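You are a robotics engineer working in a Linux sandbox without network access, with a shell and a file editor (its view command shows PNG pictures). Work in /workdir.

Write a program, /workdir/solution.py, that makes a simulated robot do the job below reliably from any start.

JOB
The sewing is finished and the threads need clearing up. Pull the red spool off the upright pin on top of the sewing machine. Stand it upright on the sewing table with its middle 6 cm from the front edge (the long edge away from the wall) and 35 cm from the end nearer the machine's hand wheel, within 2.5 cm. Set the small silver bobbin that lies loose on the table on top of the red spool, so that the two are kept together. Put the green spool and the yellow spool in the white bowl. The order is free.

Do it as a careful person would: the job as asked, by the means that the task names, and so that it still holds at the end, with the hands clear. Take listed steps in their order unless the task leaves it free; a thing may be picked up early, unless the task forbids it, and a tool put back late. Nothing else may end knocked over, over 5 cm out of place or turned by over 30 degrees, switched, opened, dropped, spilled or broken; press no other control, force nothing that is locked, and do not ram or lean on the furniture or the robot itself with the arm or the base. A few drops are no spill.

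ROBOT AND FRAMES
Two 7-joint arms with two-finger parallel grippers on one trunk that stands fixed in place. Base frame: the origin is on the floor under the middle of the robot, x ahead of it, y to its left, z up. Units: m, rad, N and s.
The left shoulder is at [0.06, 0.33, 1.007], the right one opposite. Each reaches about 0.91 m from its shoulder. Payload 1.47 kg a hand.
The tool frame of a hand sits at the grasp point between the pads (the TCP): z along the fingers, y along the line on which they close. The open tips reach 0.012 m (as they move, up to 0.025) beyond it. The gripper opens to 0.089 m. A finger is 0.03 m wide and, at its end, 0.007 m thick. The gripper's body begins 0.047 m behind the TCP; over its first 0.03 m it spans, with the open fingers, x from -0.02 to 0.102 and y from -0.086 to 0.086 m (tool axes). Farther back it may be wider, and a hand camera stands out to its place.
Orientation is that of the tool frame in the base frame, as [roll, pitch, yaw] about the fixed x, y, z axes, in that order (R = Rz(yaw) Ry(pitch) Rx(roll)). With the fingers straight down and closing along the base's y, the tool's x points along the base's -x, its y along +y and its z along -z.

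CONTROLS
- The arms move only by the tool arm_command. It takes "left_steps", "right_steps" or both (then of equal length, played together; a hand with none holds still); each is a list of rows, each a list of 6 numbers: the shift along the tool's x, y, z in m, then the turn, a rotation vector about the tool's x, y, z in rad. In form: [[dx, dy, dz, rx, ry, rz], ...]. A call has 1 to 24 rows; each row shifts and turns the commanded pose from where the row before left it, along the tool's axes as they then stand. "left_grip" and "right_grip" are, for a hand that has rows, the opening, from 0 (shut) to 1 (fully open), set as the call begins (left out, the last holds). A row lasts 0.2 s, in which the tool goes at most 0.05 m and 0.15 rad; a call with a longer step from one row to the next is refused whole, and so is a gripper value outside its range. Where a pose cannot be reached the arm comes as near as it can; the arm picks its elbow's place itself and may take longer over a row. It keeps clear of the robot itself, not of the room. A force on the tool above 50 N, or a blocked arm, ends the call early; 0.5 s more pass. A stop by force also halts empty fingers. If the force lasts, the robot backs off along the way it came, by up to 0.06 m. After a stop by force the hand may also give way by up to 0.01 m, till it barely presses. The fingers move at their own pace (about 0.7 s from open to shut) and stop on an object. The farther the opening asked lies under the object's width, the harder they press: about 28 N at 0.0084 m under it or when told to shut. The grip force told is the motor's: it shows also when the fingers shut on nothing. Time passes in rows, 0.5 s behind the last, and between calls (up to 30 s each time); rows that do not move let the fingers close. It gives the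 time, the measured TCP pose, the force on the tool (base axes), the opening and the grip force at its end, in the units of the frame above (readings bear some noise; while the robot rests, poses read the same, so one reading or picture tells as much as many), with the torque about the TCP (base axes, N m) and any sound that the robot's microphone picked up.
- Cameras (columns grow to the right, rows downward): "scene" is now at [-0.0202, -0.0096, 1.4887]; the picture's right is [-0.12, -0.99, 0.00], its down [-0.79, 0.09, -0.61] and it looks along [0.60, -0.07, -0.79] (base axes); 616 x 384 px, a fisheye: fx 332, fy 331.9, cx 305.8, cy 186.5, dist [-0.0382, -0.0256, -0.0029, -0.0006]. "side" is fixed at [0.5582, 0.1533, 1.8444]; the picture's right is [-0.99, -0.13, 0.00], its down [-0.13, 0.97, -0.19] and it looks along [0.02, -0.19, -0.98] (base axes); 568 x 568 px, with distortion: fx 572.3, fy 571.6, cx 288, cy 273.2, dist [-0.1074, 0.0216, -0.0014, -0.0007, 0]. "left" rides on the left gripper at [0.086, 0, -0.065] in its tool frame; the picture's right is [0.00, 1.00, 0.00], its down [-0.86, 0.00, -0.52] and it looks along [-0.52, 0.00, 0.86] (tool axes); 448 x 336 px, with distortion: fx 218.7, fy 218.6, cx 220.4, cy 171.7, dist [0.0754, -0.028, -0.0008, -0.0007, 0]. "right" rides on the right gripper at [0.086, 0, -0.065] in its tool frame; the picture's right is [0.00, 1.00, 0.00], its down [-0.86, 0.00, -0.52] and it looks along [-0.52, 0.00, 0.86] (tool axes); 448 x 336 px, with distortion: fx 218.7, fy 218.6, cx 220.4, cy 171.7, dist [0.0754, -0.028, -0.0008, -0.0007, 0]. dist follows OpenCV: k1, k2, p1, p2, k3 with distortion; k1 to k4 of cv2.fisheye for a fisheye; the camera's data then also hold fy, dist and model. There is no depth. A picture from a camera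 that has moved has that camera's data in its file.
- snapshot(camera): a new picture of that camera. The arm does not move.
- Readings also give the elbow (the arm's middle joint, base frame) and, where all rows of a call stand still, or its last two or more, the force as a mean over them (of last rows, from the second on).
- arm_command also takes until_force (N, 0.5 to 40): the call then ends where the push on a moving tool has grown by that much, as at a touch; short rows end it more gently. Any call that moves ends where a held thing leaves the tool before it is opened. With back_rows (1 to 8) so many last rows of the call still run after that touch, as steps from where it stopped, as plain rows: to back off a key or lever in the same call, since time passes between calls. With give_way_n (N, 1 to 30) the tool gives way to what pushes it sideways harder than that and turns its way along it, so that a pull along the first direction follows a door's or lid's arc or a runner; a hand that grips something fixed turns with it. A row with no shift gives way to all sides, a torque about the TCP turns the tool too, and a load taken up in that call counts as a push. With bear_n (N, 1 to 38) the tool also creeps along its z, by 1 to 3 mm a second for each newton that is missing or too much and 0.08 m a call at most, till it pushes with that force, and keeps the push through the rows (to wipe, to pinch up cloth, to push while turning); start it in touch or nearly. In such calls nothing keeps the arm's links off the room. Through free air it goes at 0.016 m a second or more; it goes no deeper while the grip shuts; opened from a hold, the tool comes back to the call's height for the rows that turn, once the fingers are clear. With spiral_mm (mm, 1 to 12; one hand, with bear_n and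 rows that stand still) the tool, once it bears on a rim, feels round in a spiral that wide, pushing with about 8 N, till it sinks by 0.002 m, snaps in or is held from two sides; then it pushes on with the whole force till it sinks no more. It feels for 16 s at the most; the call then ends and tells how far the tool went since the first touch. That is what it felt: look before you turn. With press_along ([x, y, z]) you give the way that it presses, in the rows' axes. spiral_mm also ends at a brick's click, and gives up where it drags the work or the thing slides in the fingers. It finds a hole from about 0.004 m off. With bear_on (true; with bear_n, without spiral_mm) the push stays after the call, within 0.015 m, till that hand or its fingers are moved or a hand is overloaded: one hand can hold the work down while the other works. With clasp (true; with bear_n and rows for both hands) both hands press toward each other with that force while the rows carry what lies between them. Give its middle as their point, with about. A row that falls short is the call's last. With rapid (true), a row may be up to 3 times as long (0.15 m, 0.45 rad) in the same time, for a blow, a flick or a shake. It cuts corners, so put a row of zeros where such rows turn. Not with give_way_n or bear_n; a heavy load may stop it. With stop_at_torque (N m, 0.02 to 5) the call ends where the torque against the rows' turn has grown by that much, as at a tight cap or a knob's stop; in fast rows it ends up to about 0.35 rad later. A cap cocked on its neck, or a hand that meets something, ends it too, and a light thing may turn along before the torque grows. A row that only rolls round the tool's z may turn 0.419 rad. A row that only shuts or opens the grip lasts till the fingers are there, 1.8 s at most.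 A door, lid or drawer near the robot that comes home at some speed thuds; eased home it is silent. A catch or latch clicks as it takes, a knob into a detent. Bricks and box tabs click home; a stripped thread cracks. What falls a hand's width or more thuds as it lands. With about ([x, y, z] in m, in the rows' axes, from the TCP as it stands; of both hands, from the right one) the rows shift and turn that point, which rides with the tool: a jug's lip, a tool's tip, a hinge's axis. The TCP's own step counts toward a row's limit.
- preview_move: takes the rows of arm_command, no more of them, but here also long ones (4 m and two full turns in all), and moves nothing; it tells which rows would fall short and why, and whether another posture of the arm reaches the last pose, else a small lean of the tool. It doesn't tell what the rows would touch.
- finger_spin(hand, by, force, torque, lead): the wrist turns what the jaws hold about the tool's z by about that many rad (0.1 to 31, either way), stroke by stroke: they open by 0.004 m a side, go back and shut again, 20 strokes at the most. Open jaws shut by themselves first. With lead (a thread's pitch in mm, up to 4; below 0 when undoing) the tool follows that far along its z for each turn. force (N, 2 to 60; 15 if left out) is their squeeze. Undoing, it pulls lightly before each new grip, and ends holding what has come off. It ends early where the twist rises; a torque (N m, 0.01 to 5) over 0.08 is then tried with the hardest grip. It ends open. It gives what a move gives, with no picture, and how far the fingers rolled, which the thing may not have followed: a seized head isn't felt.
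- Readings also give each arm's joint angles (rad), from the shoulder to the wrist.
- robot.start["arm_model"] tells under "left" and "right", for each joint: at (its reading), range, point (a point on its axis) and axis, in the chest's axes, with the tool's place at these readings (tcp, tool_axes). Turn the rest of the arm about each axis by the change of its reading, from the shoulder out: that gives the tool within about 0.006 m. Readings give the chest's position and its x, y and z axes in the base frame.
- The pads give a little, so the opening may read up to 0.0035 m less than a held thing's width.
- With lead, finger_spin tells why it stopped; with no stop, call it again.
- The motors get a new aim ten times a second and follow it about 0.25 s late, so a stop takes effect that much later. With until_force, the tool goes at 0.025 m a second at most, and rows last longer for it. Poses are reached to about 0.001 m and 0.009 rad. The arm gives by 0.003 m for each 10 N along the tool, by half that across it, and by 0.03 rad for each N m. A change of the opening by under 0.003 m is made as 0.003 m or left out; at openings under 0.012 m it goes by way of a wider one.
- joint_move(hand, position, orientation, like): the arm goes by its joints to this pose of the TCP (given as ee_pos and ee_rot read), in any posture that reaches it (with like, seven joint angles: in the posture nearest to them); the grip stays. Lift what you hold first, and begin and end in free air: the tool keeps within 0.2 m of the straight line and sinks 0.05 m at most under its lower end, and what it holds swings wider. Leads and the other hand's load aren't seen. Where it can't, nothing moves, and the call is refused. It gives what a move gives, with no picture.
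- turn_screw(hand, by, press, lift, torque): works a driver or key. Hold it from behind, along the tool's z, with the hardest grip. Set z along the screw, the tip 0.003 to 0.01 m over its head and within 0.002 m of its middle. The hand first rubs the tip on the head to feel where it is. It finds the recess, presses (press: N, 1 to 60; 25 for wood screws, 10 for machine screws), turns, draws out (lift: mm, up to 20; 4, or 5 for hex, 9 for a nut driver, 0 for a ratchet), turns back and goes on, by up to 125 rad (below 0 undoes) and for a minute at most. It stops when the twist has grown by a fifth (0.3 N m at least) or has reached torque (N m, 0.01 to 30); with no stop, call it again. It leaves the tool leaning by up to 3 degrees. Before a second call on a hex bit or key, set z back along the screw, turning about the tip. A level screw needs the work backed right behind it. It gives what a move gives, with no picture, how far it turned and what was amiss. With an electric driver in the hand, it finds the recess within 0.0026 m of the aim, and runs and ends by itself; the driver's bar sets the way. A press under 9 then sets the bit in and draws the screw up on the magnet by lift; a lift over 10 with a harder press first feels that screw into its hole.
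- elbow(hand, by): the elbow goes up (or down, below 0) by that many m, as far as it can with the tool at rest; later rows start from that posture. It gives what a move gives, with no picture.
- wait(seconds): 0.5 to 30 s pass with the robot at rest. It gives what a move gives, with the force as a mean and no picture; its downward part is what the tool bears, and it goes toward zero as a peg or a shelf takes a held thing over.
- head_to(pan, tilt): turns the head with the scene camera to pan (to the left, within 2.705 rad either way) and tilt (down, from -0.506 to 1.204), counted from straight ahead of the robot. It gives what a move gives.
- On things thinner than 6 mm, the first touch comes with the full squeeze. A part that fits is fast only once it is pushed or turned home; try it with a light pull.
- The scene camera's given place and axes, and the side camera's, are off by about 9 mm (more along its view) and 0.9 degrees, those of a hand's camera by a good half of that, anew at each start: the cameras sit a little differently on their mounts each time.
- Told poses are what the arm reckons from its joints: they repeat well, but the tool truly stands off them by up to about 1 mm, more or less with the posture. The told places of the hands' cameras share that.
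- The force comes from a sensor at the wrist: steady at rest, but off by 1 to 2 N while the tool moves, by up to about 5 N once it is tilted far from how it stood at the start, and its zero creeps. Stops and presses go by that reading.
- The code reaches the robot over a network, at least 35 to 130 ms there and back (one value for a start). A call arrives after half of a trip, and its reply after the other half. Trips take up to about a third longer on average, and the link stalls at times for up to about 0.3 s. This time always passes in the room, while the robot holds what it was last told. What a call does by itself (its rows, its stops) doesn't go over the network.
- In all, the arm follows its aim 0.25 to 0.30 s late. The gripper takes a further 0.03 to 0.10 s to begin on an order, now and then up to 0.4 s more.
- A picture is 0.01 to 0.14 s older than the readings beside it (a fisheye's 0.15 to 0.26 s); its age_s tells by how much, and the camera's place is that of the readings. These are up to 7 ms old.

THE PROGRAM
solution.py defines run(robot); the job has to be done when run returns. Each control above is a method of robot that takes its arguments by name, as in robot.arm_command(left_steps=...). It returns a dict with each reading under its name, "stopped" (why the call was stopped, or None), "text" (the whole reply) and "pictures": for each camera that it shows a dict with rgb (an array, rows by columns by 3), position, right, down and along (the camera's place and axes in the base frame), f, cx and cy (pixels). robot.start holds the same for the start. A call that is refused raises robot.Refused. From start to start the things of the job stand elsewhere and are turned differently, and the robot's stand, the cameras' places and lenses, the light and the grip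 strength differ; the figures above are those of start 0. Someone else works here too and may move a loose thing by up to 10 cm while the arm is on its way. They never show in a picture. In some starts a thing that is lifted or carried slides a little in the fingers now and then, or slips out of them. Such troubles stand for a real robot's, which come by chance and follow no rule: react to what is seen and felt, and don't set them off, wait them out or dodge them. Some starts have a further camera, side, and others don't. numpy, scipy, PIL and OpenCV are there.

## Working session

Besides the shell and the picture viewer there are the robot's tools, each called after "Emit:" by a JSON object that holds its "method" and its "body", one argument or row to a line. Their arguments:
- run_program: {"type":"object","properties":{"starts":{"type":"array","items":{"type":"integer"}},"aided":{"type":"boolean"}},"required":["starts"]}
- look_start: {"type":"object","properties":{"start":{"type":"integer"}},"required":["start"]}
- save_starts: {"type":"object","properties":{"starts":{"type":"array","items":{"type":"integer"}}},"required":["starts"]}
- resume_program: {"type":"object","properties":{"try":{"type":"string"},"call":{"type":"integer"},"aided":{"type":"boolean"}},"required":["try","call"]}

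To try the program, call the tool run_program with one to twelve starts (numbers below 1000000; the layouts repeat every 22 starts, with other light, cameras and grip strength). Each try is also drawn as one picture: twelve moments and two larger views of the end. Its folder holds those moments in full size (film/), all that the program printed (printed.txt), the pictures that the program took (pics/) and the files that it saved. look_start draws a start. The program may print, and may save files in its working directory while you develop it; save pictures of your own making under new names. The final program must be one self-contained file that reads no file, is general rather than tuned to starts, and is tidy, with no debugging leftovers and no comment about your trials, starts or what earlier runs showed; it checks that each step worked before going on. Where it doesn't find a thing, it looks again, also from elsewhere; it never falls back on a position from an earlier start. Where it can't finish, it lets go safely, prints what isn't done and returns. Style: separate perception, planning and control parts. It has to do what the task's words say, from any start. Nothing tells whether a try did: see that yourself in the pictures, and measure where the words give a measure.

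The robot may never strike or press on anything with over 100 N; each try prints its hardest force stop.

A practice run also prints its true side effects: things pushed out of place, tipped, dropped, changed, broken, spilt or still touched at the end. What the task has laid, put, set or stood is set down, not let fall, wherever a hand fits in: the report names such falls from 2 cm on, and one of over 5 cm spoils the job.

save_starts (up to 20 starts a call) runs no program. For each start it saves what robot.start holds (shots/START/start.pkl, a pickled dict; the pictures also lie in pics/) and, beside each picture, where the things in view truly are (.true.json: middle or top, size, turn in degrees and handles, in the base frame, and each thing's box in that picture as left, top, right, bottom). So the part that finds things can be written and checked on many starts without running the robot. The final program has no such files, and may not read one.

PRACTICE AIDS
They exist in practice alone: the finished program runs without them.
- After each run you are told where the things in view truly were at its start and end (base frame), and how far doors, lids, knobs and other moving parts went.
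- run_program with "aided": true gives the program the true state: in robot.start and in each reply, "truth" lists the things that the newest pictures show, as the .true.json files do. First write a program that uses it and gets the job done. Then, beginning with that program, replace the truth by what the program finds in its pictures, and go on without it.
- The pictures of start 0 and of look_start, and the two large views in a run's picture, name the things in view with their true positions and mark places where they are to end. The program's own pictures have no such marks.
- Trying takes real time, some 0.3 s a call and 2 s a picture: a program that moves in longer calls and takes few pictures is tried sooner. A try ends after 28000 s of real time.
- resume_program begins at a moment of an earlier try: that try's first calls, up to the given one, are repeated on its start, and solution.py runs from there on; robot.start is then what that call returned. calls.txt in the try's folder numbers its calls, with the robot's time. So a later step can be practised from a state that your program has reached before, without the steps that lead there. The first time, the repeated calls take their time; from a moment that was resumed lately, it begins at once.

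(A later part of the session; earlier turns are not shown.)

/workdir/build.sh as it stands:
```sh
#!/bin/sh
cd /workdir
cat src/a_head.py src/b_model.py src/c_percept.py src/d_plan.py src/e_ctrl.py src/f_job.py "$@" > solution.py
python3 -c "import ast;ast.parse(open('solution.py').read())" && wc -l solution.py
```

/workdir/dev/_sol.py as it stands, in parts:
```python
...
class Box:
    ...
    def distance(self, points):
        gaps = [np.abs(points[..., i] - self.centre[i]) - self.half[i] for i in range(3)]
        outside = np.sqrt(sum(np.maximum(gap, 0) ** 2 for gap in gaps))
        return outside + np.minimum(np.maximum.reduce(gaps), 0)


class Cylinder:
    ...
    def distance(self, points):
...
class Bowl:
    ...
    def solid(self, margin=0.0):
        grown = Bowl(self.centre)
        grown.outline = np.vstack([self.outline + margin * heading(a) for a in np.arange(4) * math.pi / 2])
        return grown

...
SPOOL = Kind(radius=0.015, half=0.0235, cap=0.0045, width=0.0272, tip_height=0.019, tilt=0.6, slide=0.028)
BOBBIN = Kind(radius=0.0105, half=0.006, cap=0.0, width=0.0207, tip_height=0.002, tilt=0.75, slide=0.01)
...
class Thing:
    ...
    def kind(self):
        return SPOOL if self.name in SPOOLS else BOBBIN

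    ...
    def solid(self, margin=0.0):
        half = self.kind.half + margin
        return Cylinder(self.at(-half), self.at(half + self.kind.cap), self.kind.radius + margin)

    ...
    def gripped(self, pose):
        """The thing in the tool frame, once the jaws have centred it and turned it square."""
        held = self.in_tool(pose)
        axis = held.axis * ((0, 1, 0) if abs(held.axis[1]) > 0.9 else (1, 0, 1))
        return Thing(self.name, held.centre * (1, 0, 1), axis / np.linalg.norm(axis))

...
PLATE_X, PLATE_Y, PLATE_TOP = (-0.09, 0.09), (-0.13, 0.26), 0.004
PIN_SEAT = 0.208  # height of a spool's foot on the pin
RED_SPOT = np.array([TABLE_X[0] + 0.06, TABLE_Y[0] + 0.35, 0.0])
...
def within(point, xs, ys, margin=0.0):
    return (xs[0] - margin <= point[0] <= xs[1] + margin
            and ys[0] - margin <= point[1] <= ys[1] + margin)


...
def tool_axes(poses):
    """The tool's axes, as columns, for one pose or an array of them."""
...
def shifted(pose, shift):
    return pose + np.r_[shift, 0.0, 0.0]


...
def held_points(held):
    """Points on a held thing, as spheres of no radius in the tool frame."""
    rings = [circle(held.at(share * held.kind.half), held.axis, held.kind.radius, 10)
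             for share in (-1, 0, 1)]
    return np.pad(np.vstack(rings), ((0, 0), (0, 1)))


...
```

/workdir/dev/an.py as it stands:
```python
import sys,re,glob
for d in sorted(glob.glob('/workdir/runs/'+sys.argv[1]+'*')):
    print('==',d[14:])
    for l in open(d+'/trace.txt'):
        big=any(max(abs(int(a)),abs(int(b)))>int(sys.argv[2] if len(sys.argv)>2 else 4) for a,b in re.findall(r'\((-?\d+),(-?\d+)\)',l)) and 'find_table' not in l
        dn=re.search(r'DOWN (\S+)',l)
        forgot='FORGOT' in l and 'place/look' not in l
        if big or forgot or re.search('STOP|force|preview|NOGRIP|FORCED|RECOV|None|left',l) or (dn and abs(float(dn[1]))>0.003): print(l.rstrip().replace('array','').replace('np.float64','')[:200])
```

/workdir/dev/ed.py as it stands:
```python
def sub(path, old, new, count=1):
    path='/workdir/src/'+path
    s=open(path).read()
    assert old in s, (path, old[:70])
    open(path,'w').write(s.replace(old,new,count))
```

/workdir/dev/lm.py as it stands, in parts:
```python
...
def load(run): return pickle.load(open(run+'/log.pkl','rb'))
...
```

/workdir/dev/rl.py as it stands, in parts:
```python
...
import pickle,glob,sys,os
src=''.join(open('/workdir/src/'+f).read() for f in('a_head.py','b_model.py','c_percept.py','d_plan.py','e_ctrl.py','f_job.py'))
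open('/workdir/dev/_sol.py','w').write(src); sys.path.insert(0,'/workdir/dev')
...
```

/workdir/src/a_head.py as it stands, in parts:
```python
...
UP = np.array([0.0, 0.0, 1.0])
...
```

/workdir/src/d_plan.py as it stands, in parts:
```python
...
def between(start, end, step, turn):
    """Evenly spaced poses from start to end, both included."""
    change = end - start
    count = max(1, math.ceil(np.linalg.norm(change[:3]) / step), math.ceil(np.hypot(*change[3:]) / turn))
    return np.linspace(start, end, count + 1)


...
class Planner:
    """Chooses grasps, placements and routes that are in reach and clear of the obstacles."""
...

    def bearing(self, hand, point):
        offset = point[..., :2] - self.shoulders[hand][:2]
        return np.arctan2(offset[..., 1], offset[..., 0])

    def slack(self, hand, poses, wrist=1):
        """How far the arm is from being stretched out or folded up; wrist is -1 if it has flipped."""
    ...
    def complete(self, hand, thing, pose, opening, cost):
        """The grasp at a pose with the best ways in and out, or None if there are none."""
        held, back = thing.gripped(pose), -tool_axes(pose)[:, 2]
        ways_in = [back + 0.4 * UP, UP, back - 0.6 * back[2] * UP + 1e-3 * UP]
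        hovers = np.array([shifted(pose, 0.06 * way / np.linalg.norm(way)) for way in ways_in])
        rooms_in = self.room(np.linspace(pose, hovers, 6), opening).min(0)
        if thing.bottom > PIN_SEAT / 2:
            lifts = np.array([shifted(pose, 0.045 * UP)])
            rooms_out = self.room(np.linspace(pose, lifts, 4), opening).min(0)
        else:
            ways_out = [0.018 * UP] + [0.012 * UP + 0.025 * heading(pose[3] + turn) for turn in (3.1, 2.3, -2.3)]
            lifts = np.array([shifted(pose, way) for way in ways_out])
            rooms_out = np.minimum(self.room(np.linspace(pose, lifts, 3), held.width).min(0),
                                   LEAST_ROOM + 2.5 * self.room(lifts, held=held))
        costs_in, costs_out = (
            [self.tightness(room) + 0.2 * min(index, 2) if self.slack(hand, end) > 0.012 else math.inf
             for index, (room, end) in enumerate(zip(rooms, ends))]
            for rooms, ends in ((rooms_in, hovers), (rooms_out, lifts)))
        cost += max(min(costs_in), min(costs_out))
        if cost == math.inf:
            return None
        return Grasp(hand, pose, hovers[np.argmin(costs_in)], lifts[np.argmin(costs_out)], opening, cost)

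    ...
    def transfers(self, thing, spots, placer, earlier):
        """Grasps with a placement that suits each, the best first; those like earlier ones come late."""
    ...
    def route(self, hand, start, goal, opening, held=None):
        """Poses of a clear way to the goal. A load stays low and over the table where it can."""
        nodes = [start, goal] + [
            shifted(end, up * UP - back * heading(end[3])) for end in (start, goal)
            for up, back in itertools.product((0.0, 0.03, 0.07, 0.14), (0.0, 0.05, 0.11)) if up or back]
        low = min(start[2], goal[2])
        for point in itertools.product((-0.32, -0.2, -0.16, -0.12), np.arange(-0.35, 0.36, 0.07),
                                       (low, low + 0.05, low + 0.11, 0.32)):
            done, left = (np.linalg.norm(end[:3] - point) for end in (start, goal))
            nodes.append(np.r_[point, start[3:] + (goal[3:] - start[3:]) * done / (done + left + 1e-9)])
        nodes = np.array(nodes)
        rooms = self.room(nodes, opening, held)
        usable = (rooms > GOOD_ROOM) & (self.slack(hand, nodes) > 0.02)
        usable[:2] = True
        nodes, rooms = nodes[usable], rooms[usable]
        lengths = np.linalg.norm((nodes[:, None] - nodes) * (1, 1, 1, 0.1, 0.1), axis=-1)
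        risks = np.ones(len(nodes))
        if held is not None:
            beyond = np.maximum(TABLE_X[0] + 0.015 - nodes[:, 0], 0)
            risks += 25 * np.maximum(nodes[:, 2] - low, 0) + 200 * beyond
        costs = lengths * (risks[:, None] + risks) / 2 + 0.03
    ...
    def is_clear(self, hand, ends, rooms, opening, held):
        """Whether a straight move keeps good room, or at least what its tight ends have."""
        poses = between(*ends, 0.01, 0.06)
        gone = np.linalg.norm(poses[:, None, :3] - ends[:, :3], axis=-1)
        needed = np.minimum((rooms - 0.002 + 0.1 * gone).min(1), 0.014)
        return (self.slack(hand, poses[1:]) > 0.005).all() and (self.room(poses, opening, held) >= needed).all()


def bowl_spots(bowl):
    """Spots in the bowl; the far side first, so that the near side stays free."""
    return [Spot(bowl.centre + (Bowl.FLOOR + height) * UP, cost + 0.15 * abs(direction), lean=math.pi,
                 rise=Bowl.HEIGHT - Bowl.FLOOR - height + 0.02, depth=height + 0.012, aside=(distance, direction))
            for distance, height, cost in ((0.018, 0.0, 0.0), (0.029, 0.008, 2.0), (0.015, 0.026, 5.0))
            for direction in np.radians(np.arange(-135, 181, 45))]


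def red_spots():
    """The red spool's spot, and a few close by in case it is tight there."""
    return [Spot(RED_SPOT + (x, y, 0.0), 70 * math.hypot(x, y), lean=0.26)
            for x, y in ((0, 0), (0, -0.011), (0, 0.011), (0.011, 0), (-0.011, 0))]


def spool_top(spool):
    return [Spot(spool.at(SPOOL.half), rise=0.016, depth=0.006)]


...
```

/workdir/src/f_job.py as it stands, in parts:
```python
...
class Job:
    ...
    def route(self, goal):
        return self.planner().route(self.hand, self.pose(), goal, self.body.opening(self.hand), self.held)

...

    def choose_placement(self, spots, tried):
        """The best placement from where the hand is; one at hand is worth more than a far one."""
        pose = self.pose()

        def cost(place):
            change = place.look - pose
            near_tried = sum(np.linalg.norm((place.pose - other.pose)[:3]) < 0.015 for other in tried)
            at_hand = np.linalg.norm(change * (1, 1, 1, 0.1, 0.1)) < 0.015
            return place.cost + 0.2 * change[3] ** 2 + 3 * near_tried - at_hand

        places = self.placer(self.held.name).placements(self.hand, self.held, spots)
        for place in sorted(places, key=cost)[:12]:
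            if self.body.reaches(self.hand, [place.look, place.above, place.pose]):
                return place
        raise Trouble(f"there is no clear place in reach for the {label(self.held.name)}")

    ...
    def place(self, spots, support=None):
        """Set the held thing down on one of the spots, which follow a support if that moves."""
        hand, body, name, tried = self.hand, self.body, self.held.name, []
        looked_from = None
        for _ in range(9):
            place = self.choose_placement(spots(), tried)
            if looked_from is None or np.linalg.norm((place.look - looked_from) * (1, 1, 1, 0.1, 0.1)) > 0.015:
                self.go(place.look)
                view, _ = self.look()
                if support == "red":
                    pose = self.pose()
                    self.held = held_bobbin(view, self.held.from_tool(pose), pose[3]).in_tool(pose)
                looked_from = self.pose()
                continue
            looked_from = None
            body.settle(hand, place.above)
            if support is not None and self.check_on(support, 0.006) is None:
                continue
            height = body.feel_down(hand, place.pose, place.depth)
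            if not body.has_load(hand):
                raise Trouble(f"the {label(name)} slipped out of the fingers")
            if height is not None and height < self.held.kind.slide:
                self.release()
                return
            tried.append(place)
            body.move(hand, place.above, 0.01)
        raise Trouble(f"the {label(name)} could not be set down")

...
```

View /workdir/runs/018_start1035/film.png

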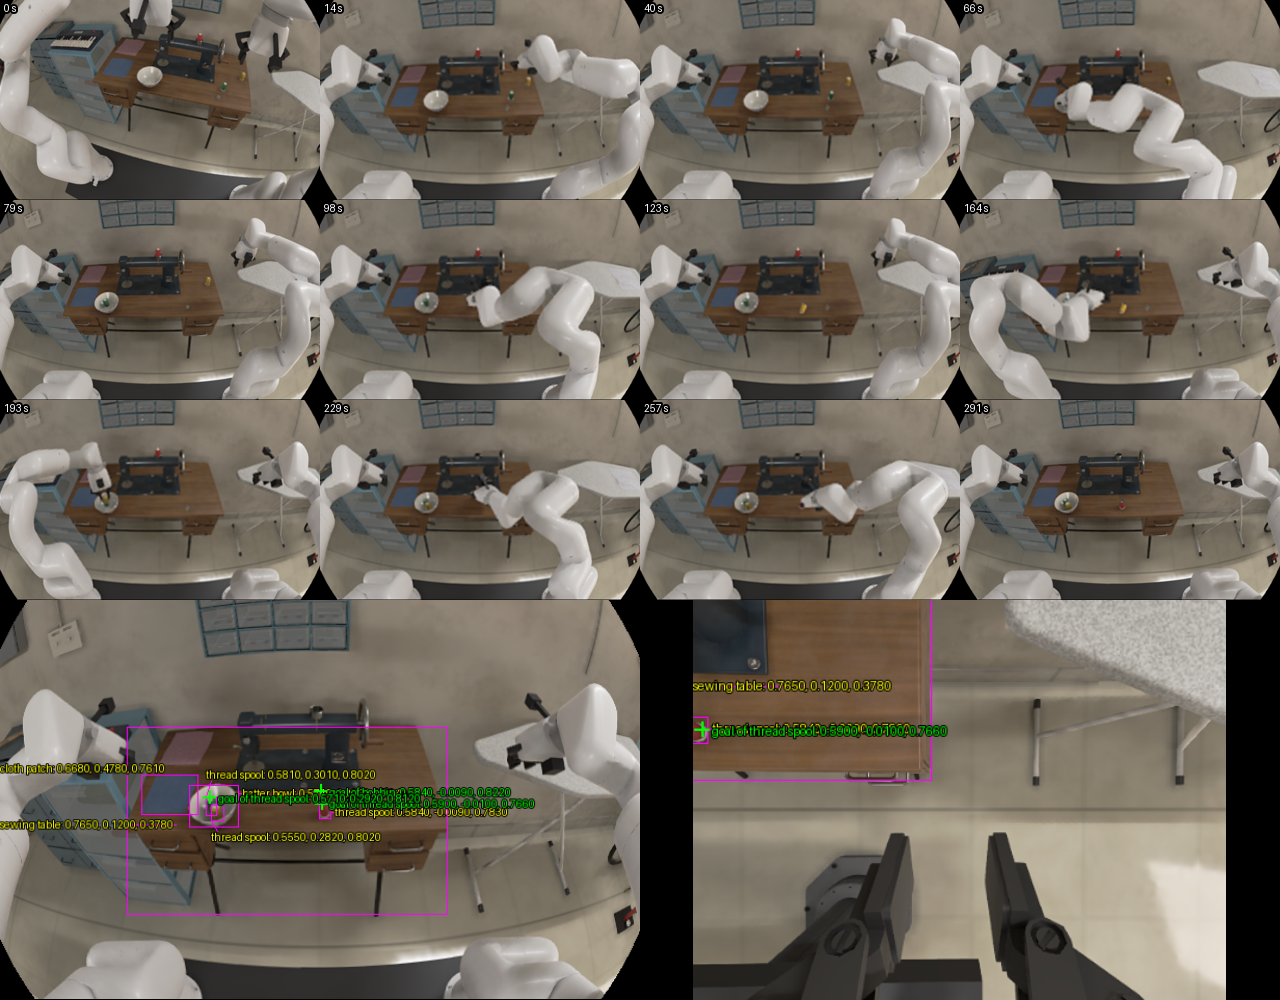

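```bash
cd /workdir; f(){ sed -e 's/array//g; s/np.float64//g' runs/$1/trace.txt | awk -v a=$2 -v b=$3 '$1>=a && $1<=b' | cut -c1-170; echo; }; f 018_start1037 78 160 ; cat runs/*/trace.txt | grep -o "DOWN .*" | awk '{print $2}' | sort -n | tail -22 | tr '\n' ' '; cd dev; python3 - <<'E'
from rl import *
L=pickle.load(open('/workdir/runs/018_start1035/log.pkl','rb'))
for n,tag,k,o in L:
    if 46<o.get('time',0)<70 and 'right_ee_pos' in o and n!='snapshot': print(n,tag,o['time'],np.array(o['right_ee_pos'])-(0.765,0.01,0.76),o['right_contact_force'],o['right_gripper_width'])
E
```

```text
  84.1 scene overview bow(0,-1) gre(-1,0) yel(0,0) red(-2,-1) cpu 0.2
  84.1 GRASP yellow ('right', ([ 0.014, -0.193,  0.045]), ([36., 56.]), (1.32)) cpu 1.2
  86.8   route [([-0.058, -0.245,  0.121]), ([-0.018, -0.216,  0.091])] cpu 0.0
  91.2 right pick/check_on/look yel(0,0) cpu 0.1
  94.5 right pick/check_on/look yel(0,0) cpu 0.1
  96.9 PLACE [-0.173  0.173  0.069] [47. 42.] 3.8 held [-0.013 -0.     0.02 ] cpu 0.2
  96.9   route [([-0.12 , -0.21 ,  0.063]), ([-0.2  ,  0.   ,  0.063]), ([-0.2  ,  0.07 ,  0.113]), ([-0.2  ,  0.144,  0.146])] cpu 0.1
 105.5 right place/look bow(0,-1) gre(0,0) yellow:FORGOT bob(0,1) cpu 0.3
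 105.5    preview place/choose_placement right hand would fall short: row 2 (row 2: the arm is stretched; short by 0.031 m and 0.0 rad; another posture of the arm reaches
 105.5    preview place/choose_placement right hand would fall short: row 3 (row 3: joint 7 at its end (1 is at the shoulder); short by 0.039 m and 0.0 rad; another postu
 105.5    preview place/choose_placement right hand would fall short: row 2 (row 2: the arm is stretched; short by 0.019 m and 0.0 rad; another posture of the arm reaches
 105.5    preview place/choose_placement right hand would fall short: row 1, 2, 3, 5 (row 1: the arm is stretched; short by 0.002 m and 0.105 rad; another posture of the 
 105.5    preview place/choose_placement right hand would fall short: row 3 (row 3: joint 7 at its end (1 is at the shoulder); short by 0.038 m and 0.0 rad; another postu
 105.5    preview place/choose_placement right hand would fall short: row 3 (row 3: the arm is stretched; short by 0.033 m and 0.0 rad; another posture of the arm reaches
 105.5 PLACE [-0.175  0.171  0.091] [47. 56.] 6.31 held [-0.013 -0.     0.02 ] cpu 0.2
 108.5 right place/look bow(0,-1) gre(0,0) bob(0,1) cpu 0.2
 108.5 PLACE [-0.173  0.173  0.069] [47. 42.] 3.84 held [-0.013 -0.     0.02 ] cpu 0.2
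 111.2 right place/look bow(0,-1) gre(-1,0) bob(0,1) cpu 0.2
 111.2    preview place/choose_placement right hand would fall short: row 2 (row 2: the arm is stretched; short by 0.031 m and 0.0 rad; another posture of the arm reaches
 111.2    preview place/choose_placement right hand would fall short: row 2, 3 (row 2: joint 7 at its end (1 is at the shoulder); short by 0.003 m and 0.035 rad; another 
 111.2    preview place/choose_placement right hand would fall short: row 3 (row 3: the arm is stretched; short by 0.041 m and 0.0 rad; another posture of the arm reaches
 111.2    preview place/choose_placement right hand would fall short: row 2 (row 2: the arm is stretched; short by 0.019 m and 0.0 rad; another posture of the arm reaches
 111.2    preview place/choose_placement right hand would fall short: row 1, 2, 3, 5 (row 1: the arm is stretched; short by 0.002 m and 0.105 rad; another posture of the 
 111.2 PLACE [-0.175  0.171  0.091] [47. 56.] 6.26 held [-0.013 -0.     0.02 ] cpu 0.2
 113.3 right place/look bow(0,-1) gre(-1,0) bob(-1,1) cpu 0.3
 113.3 PLACE [-0.173  0.173  0.069] [47. 42.] 3.82 held [-0.013 -0.     0.02 ] cpu 0.2
 115.4 right place/look bow(0,-1) gre(0,0) bob(0,1) cpu 0.2
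 115.4    preview place/choose_placement right hand would fall short: row 2 (row 2: the arm is stretched; short by 0.032 m and 0.0 rad; another posture of the arm reaches
 115.4    preview place/choose_placement right hand would fall short: row 2, 3 (row 2: joint 7 at its end (1 is at the shoulder); short by 0.003 m and 0.052 rad; another 
 115.4    preview place/choose_placement right hand would fall short: row 2 (row 2: the arm is stretched; short by 0.021 m and 0.0 rad; another posture of the arm reaches
 115.4    preview place/choose_placement right hand would fall short: row 1, 2, 3, 5 (row 1: the arm is stretched; short by 0.001 m and 0.105 rad; another posture of the 
 115.4    preview place/choose_placement right hand would fall short: row 3 (row 3: joint 7 at its end (1 is at the shoulder); short by 0.04 m and 0.0 rad; another postur
 115.4    preview place/choose_placement right hand would fall short: row 3 (row 3: the arm is stretched; short by 0.034 m and 0.0 rad; another posture of the arm reaches
 115.4 PLACE [-0.175  0.171  0.091] [47. 56.] 6.29 held [-0.013 -0.     0.02 ] cpu 0.2
 117.7 right place/look bow(0,-1) gre(0,0) bob(0,1) cpu 0.2
 117.7 PLACE [-0.173  0.173  0.069] [47. 42.] 3.84 held [-0.013 -0.     0.02 ] cpu 0.2
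 119.8 right place/look bow(0,-1) gre(0,0) bob(0,1) cpu 0.2
 119.8    preview place/choose_placement right hand would fall short: row 2 (row 2: the arm is stretched; short by 0.031 m and 0.0 rad; another posture of the arm reaches
 119.8    preview place/choose_placement right hand would fall short: row 2, 3 (row 2: joint 7 at its end (1 is at the shoulder); short by 0.004 m and 0.052 rad; another 
 119.8    preview place/choose_placement right hand would fall short: row 2 (row 2: the arm is stretched; short by 0.019 m and 0.0 rad; another posture of the arm reaches
 119.8    preview place/choose_placement right hand would fall short: row 1, 2, 3, 5 (row 1: the arm is stretched; short by 0.002 m and 0.105 rad; another posture of the 
 119.8    preview place/choose_placement right hand would fall short: row 3 (row 3: joint 7 at its end (1 is at the shoulder); short by 0.039 m and 0.0 rad; another postu
 119.8    preview place/choose_placement right hand would fall short: row 3 (row 3: the arm is stretched; short by 0.032 m and 0.0 rad; another posture of the arm reaches
 119.8 PLACE [-0.175  0.171  0.091] [47. 56.] 6.41 held [-0.013 -0.     0.02 ] cpu 0.2
 122.2 right place/look bow(0,-1) gre(-1,0) bob(0,1) cpu 0.2
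 122.2 PLACE [-0.173  0.173  0.069] [47. 42.] 3.83 held [-0.013 -0.     0.02 ] cpu 0.2
 123.9 right place/look bow(0,-1) gre(0,0) bob(0,1) cpu 0.2
 123.9 PLACE [-0.182  0.064  0.046] [41. 56.] 0.24 held [-0.013 -0.     0.02 ] cpu 0.2
 123.9   route [([-0.2  ,  0.07 ,  0.129]), ([-0.212,  0.038,  0.079])] cpu 0.0
 127.5 right recover/set_aside/place/look bow(0,-1) gre(0,0) bob(-1,1) cpu 0.3
 127.5 PLACE [-0.182  0.064  0.046] [41. 56.] 0.24 held [-0.013 -0.     0.02 ] cpu 0.3
 134.2 DOWN 0.0024
 136.7 right recover/set_aside/place/release/check_on/look bow(0,0) gre(-1,0) yel[-0.175  0.069  0.024](0,0) bob(-1,1) cpu 0.3
 143.8 scene recover/overview bow(0,0) gre(-1,0) yel(0,0) red(-2,-1) cpu 0.2
 143.8 RECOVERED
 143.8 GRASP yellow ('right', ([-0.178,  0.066,  0.048]), ([41., 32.]), (0.0)) cpu 5.9
 155.3 right pick/check_on/look bow(0,0) gre(-1,0) yel(0,-1) bob(0,1) cpu 0.3
 159.7 right pick/check_on/look gre(-1,0) yel(-1,-1) bob(-1,1) cpu 0.2

0.0033 0.0033 0.0034 0.0036 0.0039 0.0041 0.0048 0.005 0.0051 0.0054 0.0087 0.0093 0.0104 0.0168 0.0177 0.0206 0.0207 0.0207 0.0208 0.0208 0.0215 0.0258 arm_command pick 47.0 [-0.127 -0.193  0.047] [3.4, 1.5, -0.9] 0.0467
arm_command pick 48.6 [-0.127 -0.193  0.047] [3.3, 1.4, -1.0] 0.0272
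arm_command pick 49.6 [-0.128 -0.192  0.064] [3.1, 1.8, -1.1] 0.0272
arm_command place/go/follow 52.8 [-0.121 -0.003  0.064] [3.2, 2.4, -0.9] 0.0259
arm_command place/go/follow 54.4 [-0.121  0.069  0.114] [3.1, 2.3, -1.1] 0.0259
arm_command place/go/follow 57.7 [-0.205  0.205  0.142] [2.8, 3.2, -1.2] 0.0259
arm_command place/go/follow 60.2 [-0.214  0.258  0.143] [2.9, 3.1, -1.1] 0.0259
arm_command place 62.3 [-0.186  0.286  0.135] [2.7, 3.1, -1.2] 0.0259
arm_command place 65.5 [-0.186  0.287  0.087] [2.9, 3.3, -1.0] 0.0259
arm_command place 67.2 [-0.185  0.287  0.084] [3.0, 3.4, -0.7] 0.0259
arm_command place 68.6 [-0.185  0.287  0.084] [2.9, 3.2, -0.4] 0.0259
arm_command place/release 69.6 [-0.185  0.287  0.083] [2.8, 3.2, -0.8] 0.0406
```

```bash
cd /workdir; python3 - <<'E'
import sys; sys.path.insert(0,'dev')
from ed import sub
sub('d_plan.py','''    def bearing(self, hand, point):''','''    def travel_room(self, poses, opening, held):
        """Room on a way, along which a load may slide down between the pads."""
        room = self.room(poses, opening, held)
        if held is None:
            return room
        lowered = poses - 0.75 * held.kind.slide * np.r_[UP, 0.0, 0.0]
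        points = lowered[:, None, :3] + held_points(held)[:, :3] @ tool_axes(lowered).transpose(0, 2, 1)
        gaps = np.min([solid.distance(points).min(1) for solid in self.solids], 0)
        return np.minimum(room, np.maximum(gaps, 0.006))

    def bearing(self, hand, point):''')
sub('d_plan.py','''        rooms = self.room(nodes, opening, held)
''','''        rooms = self.travel_room(nodes, opening, held)
''')
sub('d_plan.py','''        return (self.slack(hand, poses[1:]) > 0.005).all() and (self.room(poses, opening, held) >= needed).all()''',
'''        in_reach = (self.slack(hand, poses[1:]) > 0.005).all()
        return in_reach and (self.travel_room(poses, opening, held) >= needed).all()''')
sub('d_plan.py','rise=Bowl.HEIGHT - Bowl.FLOOR - height + 0.02, depth','rise=Bowl.HEIGHT - Bowl.FLOOR - height + 0.027, depth')
sub('f_job.py','''    def choose_placement(self, spots, tried):
        """The best placement from where the hand is; one at hand is worth more than a far one."""''','''    def choose_placement(self, spots, tried, haste):
        """The best placement from where the hand is; the more haste, the more one at hand is worth."""''')
sub('f_job.py','''3 * near_tried - at_hand''','''3 * near_tried - haste * at_hand''')
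sub('f_job.py','''        for _ in range(9):
            place = self.choose_placement(spots(), tried)''','''        for haste in range(9):
            place = self.choose_placement(spots(), tried, haste)''')
E
./build.sh dev/wrap.py
cd dev; cat > rt.py <<'E'
from rl import *
import time
rng=np.random.default_rng(int(sys.argv[1])); bad=0; worst=[]; N=int(sys.argv[2])
for i in range(N):
    tx,ty=rng.choice([0.765,0.815]),rng.choice([0.01,0.06,0.11])
    sh={h:np.array([0.06-tx,s*0.33-ty,0.247]) for h,s in(('right',-1),('left',1))}
    bowl=Bowl((rng.uniform(-0.185,-0.14),rng.uniform(0.08,0.28)))
    def free(k,others):
        while True:
            xy=np.array([rng.uniform(-0.225,0.03),rng.uniform(-0.355,0.05)])
            if within(xy,PLATE_X,PLATE_Y,k.radius+0.01) or np.linalg.norm(xy-bowl.centre[:2])<0.1 or any(np.linalg.norm(xy-o.centre[:2])<0.05 for o in others): continue
            return np.r_[xy,k.half]
    g=Thing('green',free(SPOOL,[])); y=Thing('yellow',free(SPOOL,[g])); b=Thing('bobbin',free(BOBBIN,[g,y]))
    red=Thing('red',(PIN_SEAT+SPOOL.half)*UP); out=[]
    for th,spots,others,pl in ((g,bowl_spots(bowl),[bowl,y.solid(),b.solid(),red.solid()],None),(red,red_spots(),[bowl,b.solid()],None),
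                   (b,spool_top(Thing('red',RED_SPOT+SPOOL.half*UP)),[bowl,Thing('red',RED_SPOT+SPOOL.half*UP).solid()],[bowl])):
        P=Planner(sh,others); r=next(P.transfers(th,spots,P if pl is None else Planner(sh,pl),[]),None)
        if not r: out.append('nograsp'); continue
        gr,p=r; held=th.gripped(gr.pose); t=time.time(); path=P.route(gr.hand,gr.lifted,p.look,held.width,held)
        if path is None: out.append(f'NOROUTE {th.centre}'); continue
        c=[gr.lifted,*path,p.above]; poses=np.vstack([between(a,b_,0.003,0.05) for a,b_ in zip(c,c[1:])])
        pts=poses[:,None,:3]-th.kind.slide*UP+held_points(held)[:,:3]@tool_axes(poses).transpose(0,2,1)
        out.append('%s n%d zmax %.3f bowlgap %.3f %.1fs'%(gr.hand[0],len(path),poses[:,2].max(),bowl.distance(pts).min(),time.time()-t))
    print(i,' | '.join(out),flush=True)
E
(python3 rt.py 1 20 > /tmp/r1.txt 2>&1 &); python3 rt.py 2 20 > /tmp/r2.txt 2>&1; sleep 10; cat /tmp/r1.txt /tmp/r2.txt
```

```text
1924 solution.py
0 r n4 zmax 0.180 bowlgap 0.015 0.3s | r n3 zmax 0.326 bowlgap 0.054 0.3s | r n1 zmax 0.101 bowlgap 0.055 0.0s
1 r n2 zmax 0.175 bowlgap 0.010 0.3s | r n3 zmax 0.326 bowlgap 0.104 0.4s | r n2 zmax 0.102 bowlgap 0.130 0.0s
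2 l n3 zmax 0.175 bowlgap 0.008 0.3s | r n3 zmax 0.324 bowlgap 0.099 0.3s | r n2 zmax 0.102 bowlgap 0.118 0.0s
3 r n3 zmax 0.175 bowlgap 0.017 0.4s | r n3 zmax 0.324 bowlgap 0.034 0.4s | r n2 zmax 0.097 bowlgap 0.034 0.0s
4 l n3 zmax 0.175 bowlgap 0.010 0.2s | r n3 zmax 0.324 bowlgap 0.168 0.3s | r n2 zmax 0.102 bowlgap 0.198 0.0s
5 l n3 zmax 0.175 bowlgap 0.011 0.3s | r n3 zmax 0.324 bowlgap 0.186 0.3s | r n2 zmax 0.102 bowlgap 0.215 0.1s
6 l n3 zmax 0.175 bowlgap 0.004 0.1s | r n3 zmax 0.324 bowlgap 0.157 0.3s | r n2 zmax 0.102 bowlgap 0.189 0.0s
7 r n4 zmax 0.175 bowlgap 0.019 0.9s | r n3 zmax 0.324 bowlgap 0.037 0.3s | r n1 zmax 0.102 bowlgap 0.059 0.0s
8 l n2 zmax 0.175 bowlgap 0.019 0.2s | r n3 zmax 0.324 bowlgap 0.126 0.3s | r n2 zmax 0.116 bowlgap 0.084 0.1s
9 r n2 zmax 0.175 bowlgap 0.016 0.1s | r n3 zmax 0.326 bowlgap 0.035 0.3s | r n2 zmax 0.101 bowlgap 0.036 0.0s
10 l n3 zmax 0.175 bowlgap 0.014 0.3s | r n3 zmax 0.326 bowlgap 0.116 0.3s | r n2 zmax 0.102 bowlgap 0.138 0.0s
11 r n3 zmax 0.175 bowlgap 0.015 0.3s | r n3 zmax 0.328 bowlgap 0.112 0.3s | l n3 zmax 0.130 bowlgap 0.119 0.1s
12 l n3 zmax 0.173 bowlgap 0.014 0.3s | r n3 zmax 0.324 bowlgap 0.193 0.4s | r n2 zmax 0.097 bowlgap 0.214 0.0s
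13 l n4 zmax 0.175 bowlgap 0.018 0.6s | l n3 zmax 0.326 bowlgap 0.140 0.3s | l n2 zmax 0.102 bowlgap 0.096 0.0s
14 l n4 zmax 0.175 bowlgap 0.019 0.5s | l n3 zmax 0.326 bowlgap 0.130 0.3s | l n2 zmax 0.101 bowlgap 0.139 0.1s
15 l n4 zmax 0.175 bowlgap 0.008 0.3s | r n3 zmax 0.324 bowlgap 0.173 0.4s | l n2 zmax 0.119 bowlgap 0.187 0.1s
16 r n4 zmax 0.175 bowlgap 0.018 1.0s | r n3 zmax 0.326 bowlgap 0.067 0.3s | r n3 zmax 0.102 bowlgap 0.096 0.1s
17 l n4 zmax 0.175 bowlgap 0.019 0.7s | r n3 zmax 0.324 bowlgap 0.141 0.3s | r n2 zmax 0.102 bowlgap 0.169 0.0s
18 r n5 zmax 0.175 bowlgap 0.008 0.9s | r n3 zmax 0.324 bowlgap 0.034 0.3s | r n2 zmax 0.102 bowlgap 0.054 0.0s
19 r n2 zmax 0.175 bowlgap 0.009 0.1s | r n3 zmax 0.326 bowlgap 0.047 0.3s | r n2 zmax 0.102 bowlgap 0.056 0.0s
0 l n3 zmax 0.175 bowlgap 0.017 0.3s | r n3 zmax 0.324 bowlgap 0.162 0.4s | r n2 zmax 0.102 bowlgap 0.184 0.0s
1 r n2 zmax 0.175 bowlgap 0.015 0.3s | r n3 zmax 0.326 bowlgap 0.033 0.3s | r n1 zmax 0.102 bowlgap 0.052 0.0s
2 r n4 zmax 0.167 bowlgap 0.010 0.4s | l n3 zmax 0.326 bowlgap 0.061 0.3s | r n2 zmax 0.102 bowlgap 0.087 0.0s
3 l n4 zmax 0.175 bowlgap 0.011 0.4s | r n3 zmax 0.324 bowlgap 0.164 0.4s | r n2 zmax 0.102 bowlgap 0.192 0.0s
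4 r n5 zmax 0.173 bowlgap 0.011 0.5s | r n3 zmax 0.326 bowlgap 0.144 0.3s | r n1 zmax 0.102 bowlgap 0.161 0.0s
5 r n3 zmax 0.173 bowlgap 0.015 0.2s | r n3 zmax 0.326 bowlgap 0.169 0.3s | r n2 zmax 0.102 bowlgap 0.187 0.0s
6 r n3 zmax 0.175 bowlgap 0.013 0.2s | r n3 zmax 0.324 bowlgap 0.027 0.2s | r n2 zmax 0.097 bowlgap 0.027 0.0s
7 r n5 zmax 0.175 bowlgap 0.016 1.0s | r n3 zmax 0.326 bowlgap 0.076 0.3s | r n2 zmax 0.102 bowlgap 0.094 0.0s
8 r n4 zmax 0.175 bowlgap 0.016 1.3s | r n3 zmax 0.326 bowlgap 0.180 0.3s | r n2 zmax 0.116 bowlgap 0.145 0.0s
9 r n3 zmax 0.173 bowlgap 0.009 0.2s | r n3 zmax 0.324 bowlgap 0.061 0.3s | r n2 zmax 0.102 bowlgap 0.072 0.0s
10 r n2 zmax 0.169 bowlgap 0.013 0.1s | r n3 zmax 0.326 bowlgap 0.041 0.2s | r n1 zmax 0.102 bowlgap 0.042 0.0s
11 nograsp | l n3 zmax 0.326 bowlgap 0.195 0.3s | r n2 zmax 0.102 bowlgap 0.214 0.0s
12 r n3 zmax 0.175 bowlgap 0.016 0.4s | r n3 zmax 0.324 bowlgap 0.123 0.3s | r n2 zmax 0.102 bowlgap 0.147 0.0s
13 l n3 zmax 0.175 bowlgap 0.011 0.2s | r n3 zmax 0.324 bowlgap 0.056 0.2s | r n2 zmax 0.099 bowlgap 0.057 0.0s
14 l n3 zmax 0.175 bowlgap 0.012 0.2s | l n3 zmax 0.326 bowlgap 0.183 0.3s | r n2 zmax 0.102 bowlgap 0.204 0.0s
15 r n6 zmax 0.175 bowlgap 0.014 1.6s | l n3 zmax 0.326 bowlgap 0.099 0.3s | r n1 zmax 0.102 bowlgap 0.118 0.0s
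16 r n3 zmax 0.173 bowlgap 0.010 0.2s | r n3 zmax 0.326 bowlgap 0.119 0.4s | r n2 zmax 0.102 bowlgap 0.146 0.0s
17 r n3 zmax 0.175 bowlgap 0.010 0.3s | r n3 zmax 0.326 bowlgap 0.185 0.3s | r n2 zmax 0.101 bowlgap 0.214 0.0s
18 r n3 zmax 0.175 bowlgap 0.010 0.2s | r n3 zmax 0.326 bowlgap 0.046 0.3s | r n2 zmax 0.097 bowlgap 0.054 0.0s
19 r n3 zmax 0.175 bowlgap 0.016 0.4s | r n3 zmax 0.326 bowlgap 0.085 0.4s | r n2 zmax 0.102 bowlgap 0.106 0.0s
```

```bash
cd /workdir; python3 - <<'E'
import sys; sys.path.insert(0,'dev')
from ed import sub
sub('d_plan.py','rise=Bowl.HEIGHT - Bowl.FLOOR - height + 0.027, depth','rise=Bowl.HEIGHT - Bowl.FLOOR - height + 0.03, depth')
sub('d_plan.py','lifts = np.array([shifted(pose, 0.045 * UP)])','lifts = np.array([shifted(pose, 0.049 * UP)])')
E
./build.sh dev/wrap.py; cd dev;  (python3 rt.py 1 10 > /tmp/r1.txt 2>&1 &); python3 rt.py 2 10 > /tmp/r2.txt 2>&1; sleep 8; cat /tmp/r1.txt /tmp/r2.txt
python3 - <<'E'
import pickle,glob,numpy as np
np.set_printoptions(precision=3,suppress=True)
for f in sorted(glob.glob('/workdir/runs/*/log.pkl')):
    try: L=pickle.load(open(f,'rb'))
    except Exception as e: continue
    try:
      for e in L:
        n,tag,k,o=e
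        if n!='arm_command': continue
        for h in('left','right'):
            if k.get(h+'_grip')==0.0: t0=o['time'];p0=np.array(o[h+'_ee_pos']);hh=h;legs=0; mv=0;prev=p0
        if 'p0' in dir():
            p=np.array(o[hh+'_ee_pos']); mv+=np.linalg.norm(p-prev); prev=p; legs+=1
        if o.get('stopped') and 'left the tool' in o['stopped']:
            print(f[14:28],tag[-22:],o.get('state',{}).get('held') and o['state']['held'][0],'dt %.1f'%(o['time']-t0),'path %.3f'%mv,p-p0,legs,o['stopped'][11:18])
    except Exception as ex: print(f,ex)
E
```

```text
1924 solution.py
0 r n4 zmax 0.183 bowlgap 0.017 0.3s | r n3 zmax 0.300 bowlgap 0.054 0.1s | r n1 zmax 0.101 bowlgap 0.055 0.0s
1 r n2 zmax 0.175 bowlgap 0.010 0.2s | r n3 zmax 0.300 bowlgap 0.104 0.2s | r n2 zmax 0.102 bowlgap 0.130 0.0s
2 l n3 zmax 0.175 bowlgap 0.008 0.2s | r n3 zmax 0.298 bowlgap 0.099 0.2s | r n2 zmax 0.102 bowlgap 0.118 0.0s
3 r n3 zmax 0.175 bowlgap 0.019 0.3s | r n3 zmax 0.298 bowlgap 0.034 0.1s | r n2 zmax 0.097 bowlgap 0.034 0.0s
4 l n3 zmax 0.175 bowlgap 0.010 0.2s | r n3 zmax 0.298 bowlgap 0.168 0.2s | r n2 zmax 0.102 bowlgap 0.198 0.0s
5 l n3 zmax 0.175 bowlgap 0.011 0.3s | r n3 zmax 0.298 bowlgap 0.186 0.2s | r n2 zmax 0.102 bowlgap 0.215 0.0s
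6 l n3 zmax 0.175 bowlgap 0.007 0.2s | r n3 zmax 0.298 bowlgap 0.157 0.2s | r n2 zmax 0.102 bowlgap 0.189 0.0s
7 r n4 zmax 0.175 bowlgap 0.019 0.7s | r n3 zmax 0.298 bowlgap 0.037 0.1s | r n1 zmax 0.102 bowlgap 0.059 0.0s
8 l n2 zmax 0.175 bowlgap 0.019 0.2s | r n3 zmax 0.298 bowlgap 0.126 0.1s | r n2 zmax 0.116 bowlgap 0.084 0.1s
9 r n2 zmax 0.175 bowlgap 0.017 0.1s | r n3 zmax 0.300 bowlgap 0.035 0.1s | r n2 zmax 0.101 bowlgap 0.036 0.0s
0 l n3 zmax 0.175 bowlgap 0.018 0.3s | r n3 zmax 0.298 bowlgap 0.162 0.2s | r n2 zmax 0.102 bowlgap 0.184 0.1s
1 r n2 zmax 0.175 bowlgap 0.017 0.2s | r n3 zmax 0.300 bowlgap 0.033 0.1s | r n1 zmax 0.102 bowlgap 0.052 0.0s
2 r n4 zmax 0.167 bowlgap 0.010 0.3s | l n3 zmax 0.300 bowlgap 0.061 0.1s | r n2 zmax 0.102 bowlgap 0.087 0.0s
3 l n4 zmax 0.175 bowlgap 0.011 0.5s | r n3 zmax 0.298 bowlgap 0.164 0.2s | r n2 zmax 0.102 bowlgap 0.192 0.0s
4 r n5 zmax 0.173 bowlgap 0.011 0.5s | r n3 zmax 0.300 bowlgap 0.144 0.2s | r n1 zmax 0.102 bowlgap 0.161 0.0s
5 r n3 zmax 0.173 bowlgap 0.017 0.2s | r n3 zmax 0.300 bowlgap 0.169 0.2s | r n2 zmax 0.102 bowlgap 0.187 0.0s
6 r n3 zmax 0.175 bowlgap 0.013 0.2s | r n3 zmax 0.298 bowlgap 0.027 0.2s | r n2 zmax 0.097 bowlgap 0.027 0.0s
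7 r n5 zmax 0.175 bowlgap 0.018 0.9s | r n3 zmax 0.300 bowlgap 0.076 0.2s | r n2 zmax 0.102 bowlgap 0.094 0.0s
8 r n4 zmax 0.175 bowlgap 0.016 1.2s | r n3 zmax 0.300 bowlgap 0.180 0.2s | r n2 zmax 0.116 bowlgap 0.145 0.0s
9 r n3 zmax 0.173 bowlgap 0.009 0.2s | r n3 zmax 0.298 bowlgap 0.061 0.1s | r n2 zmax 0.102 bowlgap 0.072 0.0s
006_start412/l greenlift None dt 5.1 path 0.233 [-0.13   0.052  0.018] 4 row 7 (
008_start1004/ place/go/follow bobbin dt 4.0 path 0.232 [-0.126  0.178  0.014] 3 row 12 
008_start1006/ place/go/follow yellow dt 6.3 path 0.338 [-0.201  0.228  0.014] 4 row 6 (
008_start1008/ place/go/follow green dt 6.8 path 0.356 [-0.142  0.285  0.063] 4 row 7 (
011_start1010/ place/go/follow red dt 8.1 path 0.248 [-0.088 -0.004 -0.102] 4 ing lef
011_start1011/ place/go/follow red dt 7.8 path 0.244 [-0.086 -0.005 -0.102] 4 ing lef
011_start1012/ place/go/follow yellow dt 5.8 path 0.194 [0.033 0.147 0.017] 4 row 8 (
011_start1012/ place/go/follow red dt 11.9 path 0.363 [-0.142 -0.011 -0.175] 5 ing lef
011_start1012/ place/go/follow bobbin dt 5.3 path 0.072 [-0.043  0.031  0.036] 3 ing lef
011_start1013/ place/go/follow red dt 9.2 path 0.286 [-0.098  0.001 -0.138] 4 ing lef
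011_start1014/ place/go/follow red dt 7.5 path 0.228 [-0.083 -0.007 -0.084] 4 ing lef
011_start1015/ place/go/follow red dt 8.4 path 0.326 [-0.108  0.006 -0.175] 4 ing lef
012_start1010/ place/go/follow red dt 8.3 path 0.250 [-0.088 -0.004 -0.101] 4 ing lef
012_start1010/ place/go/follow bobbin dt 4.8 path 0.092 [-0.056  0.05   0.017] 3 ing lef
012_start1011/ place/go/follow red dt 7.7 path 0.246 [-0.088 -0.007 -0.102] 4 ing lef
012_start1013/ place/go/follow red dt 9.6 path 0.288 [-0.098  0.    -0.138] 4 ing lef
012_start1014/ place/go/follow red dt 7.4 path 0.229 [-0.082 -0.007 -0.084] 4 ing lef
012_start1016/ place/go/follow red dt 8.3 path 0.270 [-0.095 -0.002 -0.122] 4 ing lef
012_start1017/ place/go/follow red dt 8.9 path 0.252 [-0.088 -0.004 -0.102] 4 ing lef
013_start1010/ place/go/follow red dt 7.8 path 0.250 [-0.089 -0.003 -0.101] 4 ing lef
013_start1010/ place/go/follow bobbin dt 6.2 path 0.209 [-0.157  0.113  0.017] 3 ing lef
013_start1011/ place/go/follow red dt 8.5 path 0.246 [-0.09  -0.005 -0.103] 4 ing lef
013_start1011/ place/go/follow bobbin dt 4.8 path 0.077 [-0.043  0.042  0.017] 3 ing lef
013_start1017/ place/go/follow red dt 8.6 path 0.250 [-0.087 -0.004 -0.102] 4 ing lef
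013_start1017/ place/go/follow bobbin dt 6.6 path 0.187 [-0.094  0.143  0.019] 3 ing lef
013_start1018/ place/go/follow red dt 9.0 path 0.326 [-0.11   0.005 -0.174] 4 ing lef
013_start1018/ place/go/follow bobbin dt 8.2 path 0.245 [-0.118  0.193  0.017] 3 ing lef
013_start1019/ place/go/follow red dt 7.6 path 0.154 [-0.061 -0.017 -0.01 ] 4 ing lef
013_start1019/ place/go/follow bobbin dt 5.7 path 0.098 [ 0.062 -0.026  0.066] 3 ing lef
017_start1020/ place/go/follow green dt 3.8 path 0.174 [-0.085  0.134  0.017] 3 row 8 (
017_start1022/ place/go/follow yellow dt 4.3 path 0.201 [-0.137  0.12   0.018] 3 row 10 
017_start1023/ place/go/follow yellow dt 6.4 path 0.278 [-0.154  0.148  0.019] 4 row 7 (
018_start1035/ place/go/follow yellow dt 7.2 path 0.413 [-0.182  0.335  0.018] 4 row 13 
```

```bash
cd /workdir; python3 - <<'E'
import sys; sys.path.insert(0,'dev')
from ed import sub
sub('d_plan.py','''        low = min(start[2], goal[2])
''','''        low, high = sorted((start[2], goal[2]))
''')
sub('d_plan.py','''(low, low + 0.05, low + 0.11, 0.32)):''','''(low, low + 0.05, low + 0.11, high, 0.32)):''')
E
./build.sh dev/wrap.py; cd dev;  (python3 rt.py 1 8 > /tmp/r1.txt 2>&1 &); python3 rt.py 2 8 > /tmp/r2.txt 2>&1; sleep 8; cat /tmp/r1.txt /tmp/r2.txt; cd ..; python3 dev/an.py 018 | grep -v "^ *[0-9.]* left \|preview" | cut -c1-170 | head -60
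```

```text
1924 solution.py
0 r n4 zmax 0.153 bowlgap 0.009 0.3s | r n3 zmax 0.300 bowlgap 0.054 0.2s | r n1 zmax 0.101 bowlgap 0.055 0.0s
1 r n2 zmax 0.153 bowlgap 0.009 0.2s | r n3 zmax 0.300 bowlgap 0.104 0.2s | r n2 zmax 0.102 bowlgap 0.130 0.0s
2 l n3 zmax 0.153 bowlgap 0.009 0.2s | r n3 zmax 0.298 bowlgap 0.099 0.2s | r n2 zmax 0.102 bowlgap 0.118 0.0s
3 r n4 zmax 0.153 bowlgap 0.009 0.2s | r n3 zmax 0.298 bowlgap 0.034 0.2s | r n2 zmax 0.097 bowlgap 0.034 0.0s
4 l n3 zmax 0.153 bowlgap 0.009 0.3s | r n3 zmax 0.298 bowlgap 0.168 0.2s | r n2 zmax 0.102 bowlgap 0.198 0.0s
5 l n3 zmax 0.175 bowlgap 0.011 0.4s | r n3 zmax 0.298 bowlgap 0.186 0.2s | r n2 zmax 0.102 bowlgap 0.215 0.0s
6 l n2 zmax 0.153 bowlgap 0.007 0.2s | r n3 zmax 0.298 bowlgap 0.157 0.2s | r n2 zmax 0.102 bowlgap 0.189 0.0s
7 r n3 zmax 0.153 bowlgap 0.009 0.8s | r n3 zmax 0.298 bowlgap 0.037 0.2s | r n1 zmax 0.102 bowlgap 0.059 0.0s
0 l n3 zmax 0.153 bowlgap 0.009 0.2s | r n3 zmax 0.298 bowlgap 0.162 0.2s | r n2 zmax 0.102 bowlgap 0.184 0.0s
1 r n2 zmax 0.153 bowlgap 0.009 0.2s | r n3 zmax 0.300 bowlgap 0.033 0.1s | r n1 zmax 0.102 bowlgap 0.052 0.0s
2 r n4 zmax 0.167 bowlgap 0.010 0.4s | l n3 zmax 0.300 bowlgap 0.061 0.1s | r n2 zmax 0.102 bowlgap 0.087 0.0s
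3 l n4 zmax 0.153 bowlgap 0.009 0.3s | r n3 zmax 0.298 bowlgap 0.164 0.2s | r n2 zmax 0.102 bowlgap 0.192 0.0s
4 r n4 zmax 0.151 bowlgap 0.009 0.6s | r n3 zmax 0.300 bowlgap 0.144 0.2s | r n1 zmax 0.102 bowlgap 0.161 0.0s
5 r n3 zmax 0.151 bowlgap 0.009 0.2s | r n3 zmax 0.300 bowlgap 0.169 0.2s | r n2 zmax 0.102 bowlgap 0.187 0.0s
6 r n3 zmax 0.153 bowlgap 0.009 0.2s | r n3 zmax 0.298 bowlgap 0.027 0.2s | r n2 zmax 0.097 bowlgap 0.027 0.0s
7 r n5 zmax 0.153 bowlgap 0.009 1.3s | r n3 zmax 0.300 bowlgap 0.076 0.2s | r n2 zmax 0.102 bowlgap 0.094 0.0s
== 018_start1031
  71.8 scene overview bow(-1,-1) gre(0,1) yel(1,2) red(-6,0) cpu 0.3
 127.3 scene overview bow(-1,0) gre(0,1) red(-6,0) cpu 0.2
== 018_start1032
== 018_start1033
  68.4 scene overview bow(-3,-1) gre(-1,0) yel(0,0) red(-5,-1) cpu 0.2
== 018_start1034
  65.5 DOWN 0.0033
 190.8 right inspect/search/look bow(-2,-2) gre(0,-1) red[-0.185 -0.022  0.024](5,1) bob(4,0) cpu 0.4
 202.2 scene inspect/overview bow(-2,-2) gre(0,-1) red(5,1) cpu 0.2
== 018_start1035
  68.6 DOWN 0.0177
  97.8    STOP place/go/follow stopped in row 13 (right hand): the held thing left the tool; the commanded pose is now the measured one
 107.6 scene recover/overview bow(-1,3) gre(0,4) yel[-0.212 -0.019  0.014][ 0.924 -0.383  0.   ](10,-2) red(0,0) cpu 0.2
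 107.6 RECOVERED
 172.4 GRASP yellow ('left', ([-0.215, -0.018,  0.027]), ([-21.,  64.]), (1.69)) cpu 17.5
 205.3 scene overview bow(-1,3) yel(10,5) red(0,0) cpu 0.2
 214.0 right pick/check_on/look red[ 0.    -0.003  0.231](0,5) cpu 0.2
 243.8 scene overview bow(-1,3) yel(10,5) red(0,4) cpu 0.2
 269.9 scene overview bow(-1,3) yel(10,5) red(0,3) cpu 0.2
 274.8 right inspect/search/look red[-0.184 -0.023  0.024](4,6) bob(1,6) cpu 0.4
 278.6 scene inspect/overview bow(-1,3) yel(10,5) red(4,6) cpu 0.2
== 018_start1036
== 018_start1037
 143.8 RECOVERED
== 018_start1038
== 018_start1039
  63.8 GRASP yellow ('left', ([-0.226, -0.095,  0.047]), ([-33.,  48.]), (1.08)) cpu 10.2
  94.2 GRASP green ('left', ([-0.051, -0.17 ,  0.045]), ([-1., 56.]), (2.66)) cpu 3.1
 140.9 scene overview bow(0,-4) gre(-6,-1) red(-3,-4) cpu 0.2
 178.1 right place/release/check_on/look bow(0,-4) gre(-6,-1) yel(1,-2) red[-0.18  -0.021  0.024](-1,-1) cpu 0.4
 184.2 scene overview bow(0,-4) gre(-6,-1) red(-1,-1) cpu 0.2
 201.9 right place/look gre[-0.187  0.155  0.033][-0.383 -0.924  0.   ](1,-7) yel(1,-2) red(-1,-1) bobbin:FORGOT cpu 0.4
== 018_start1040
== 018_start1041
 126.5 DOWN 0.0032
```

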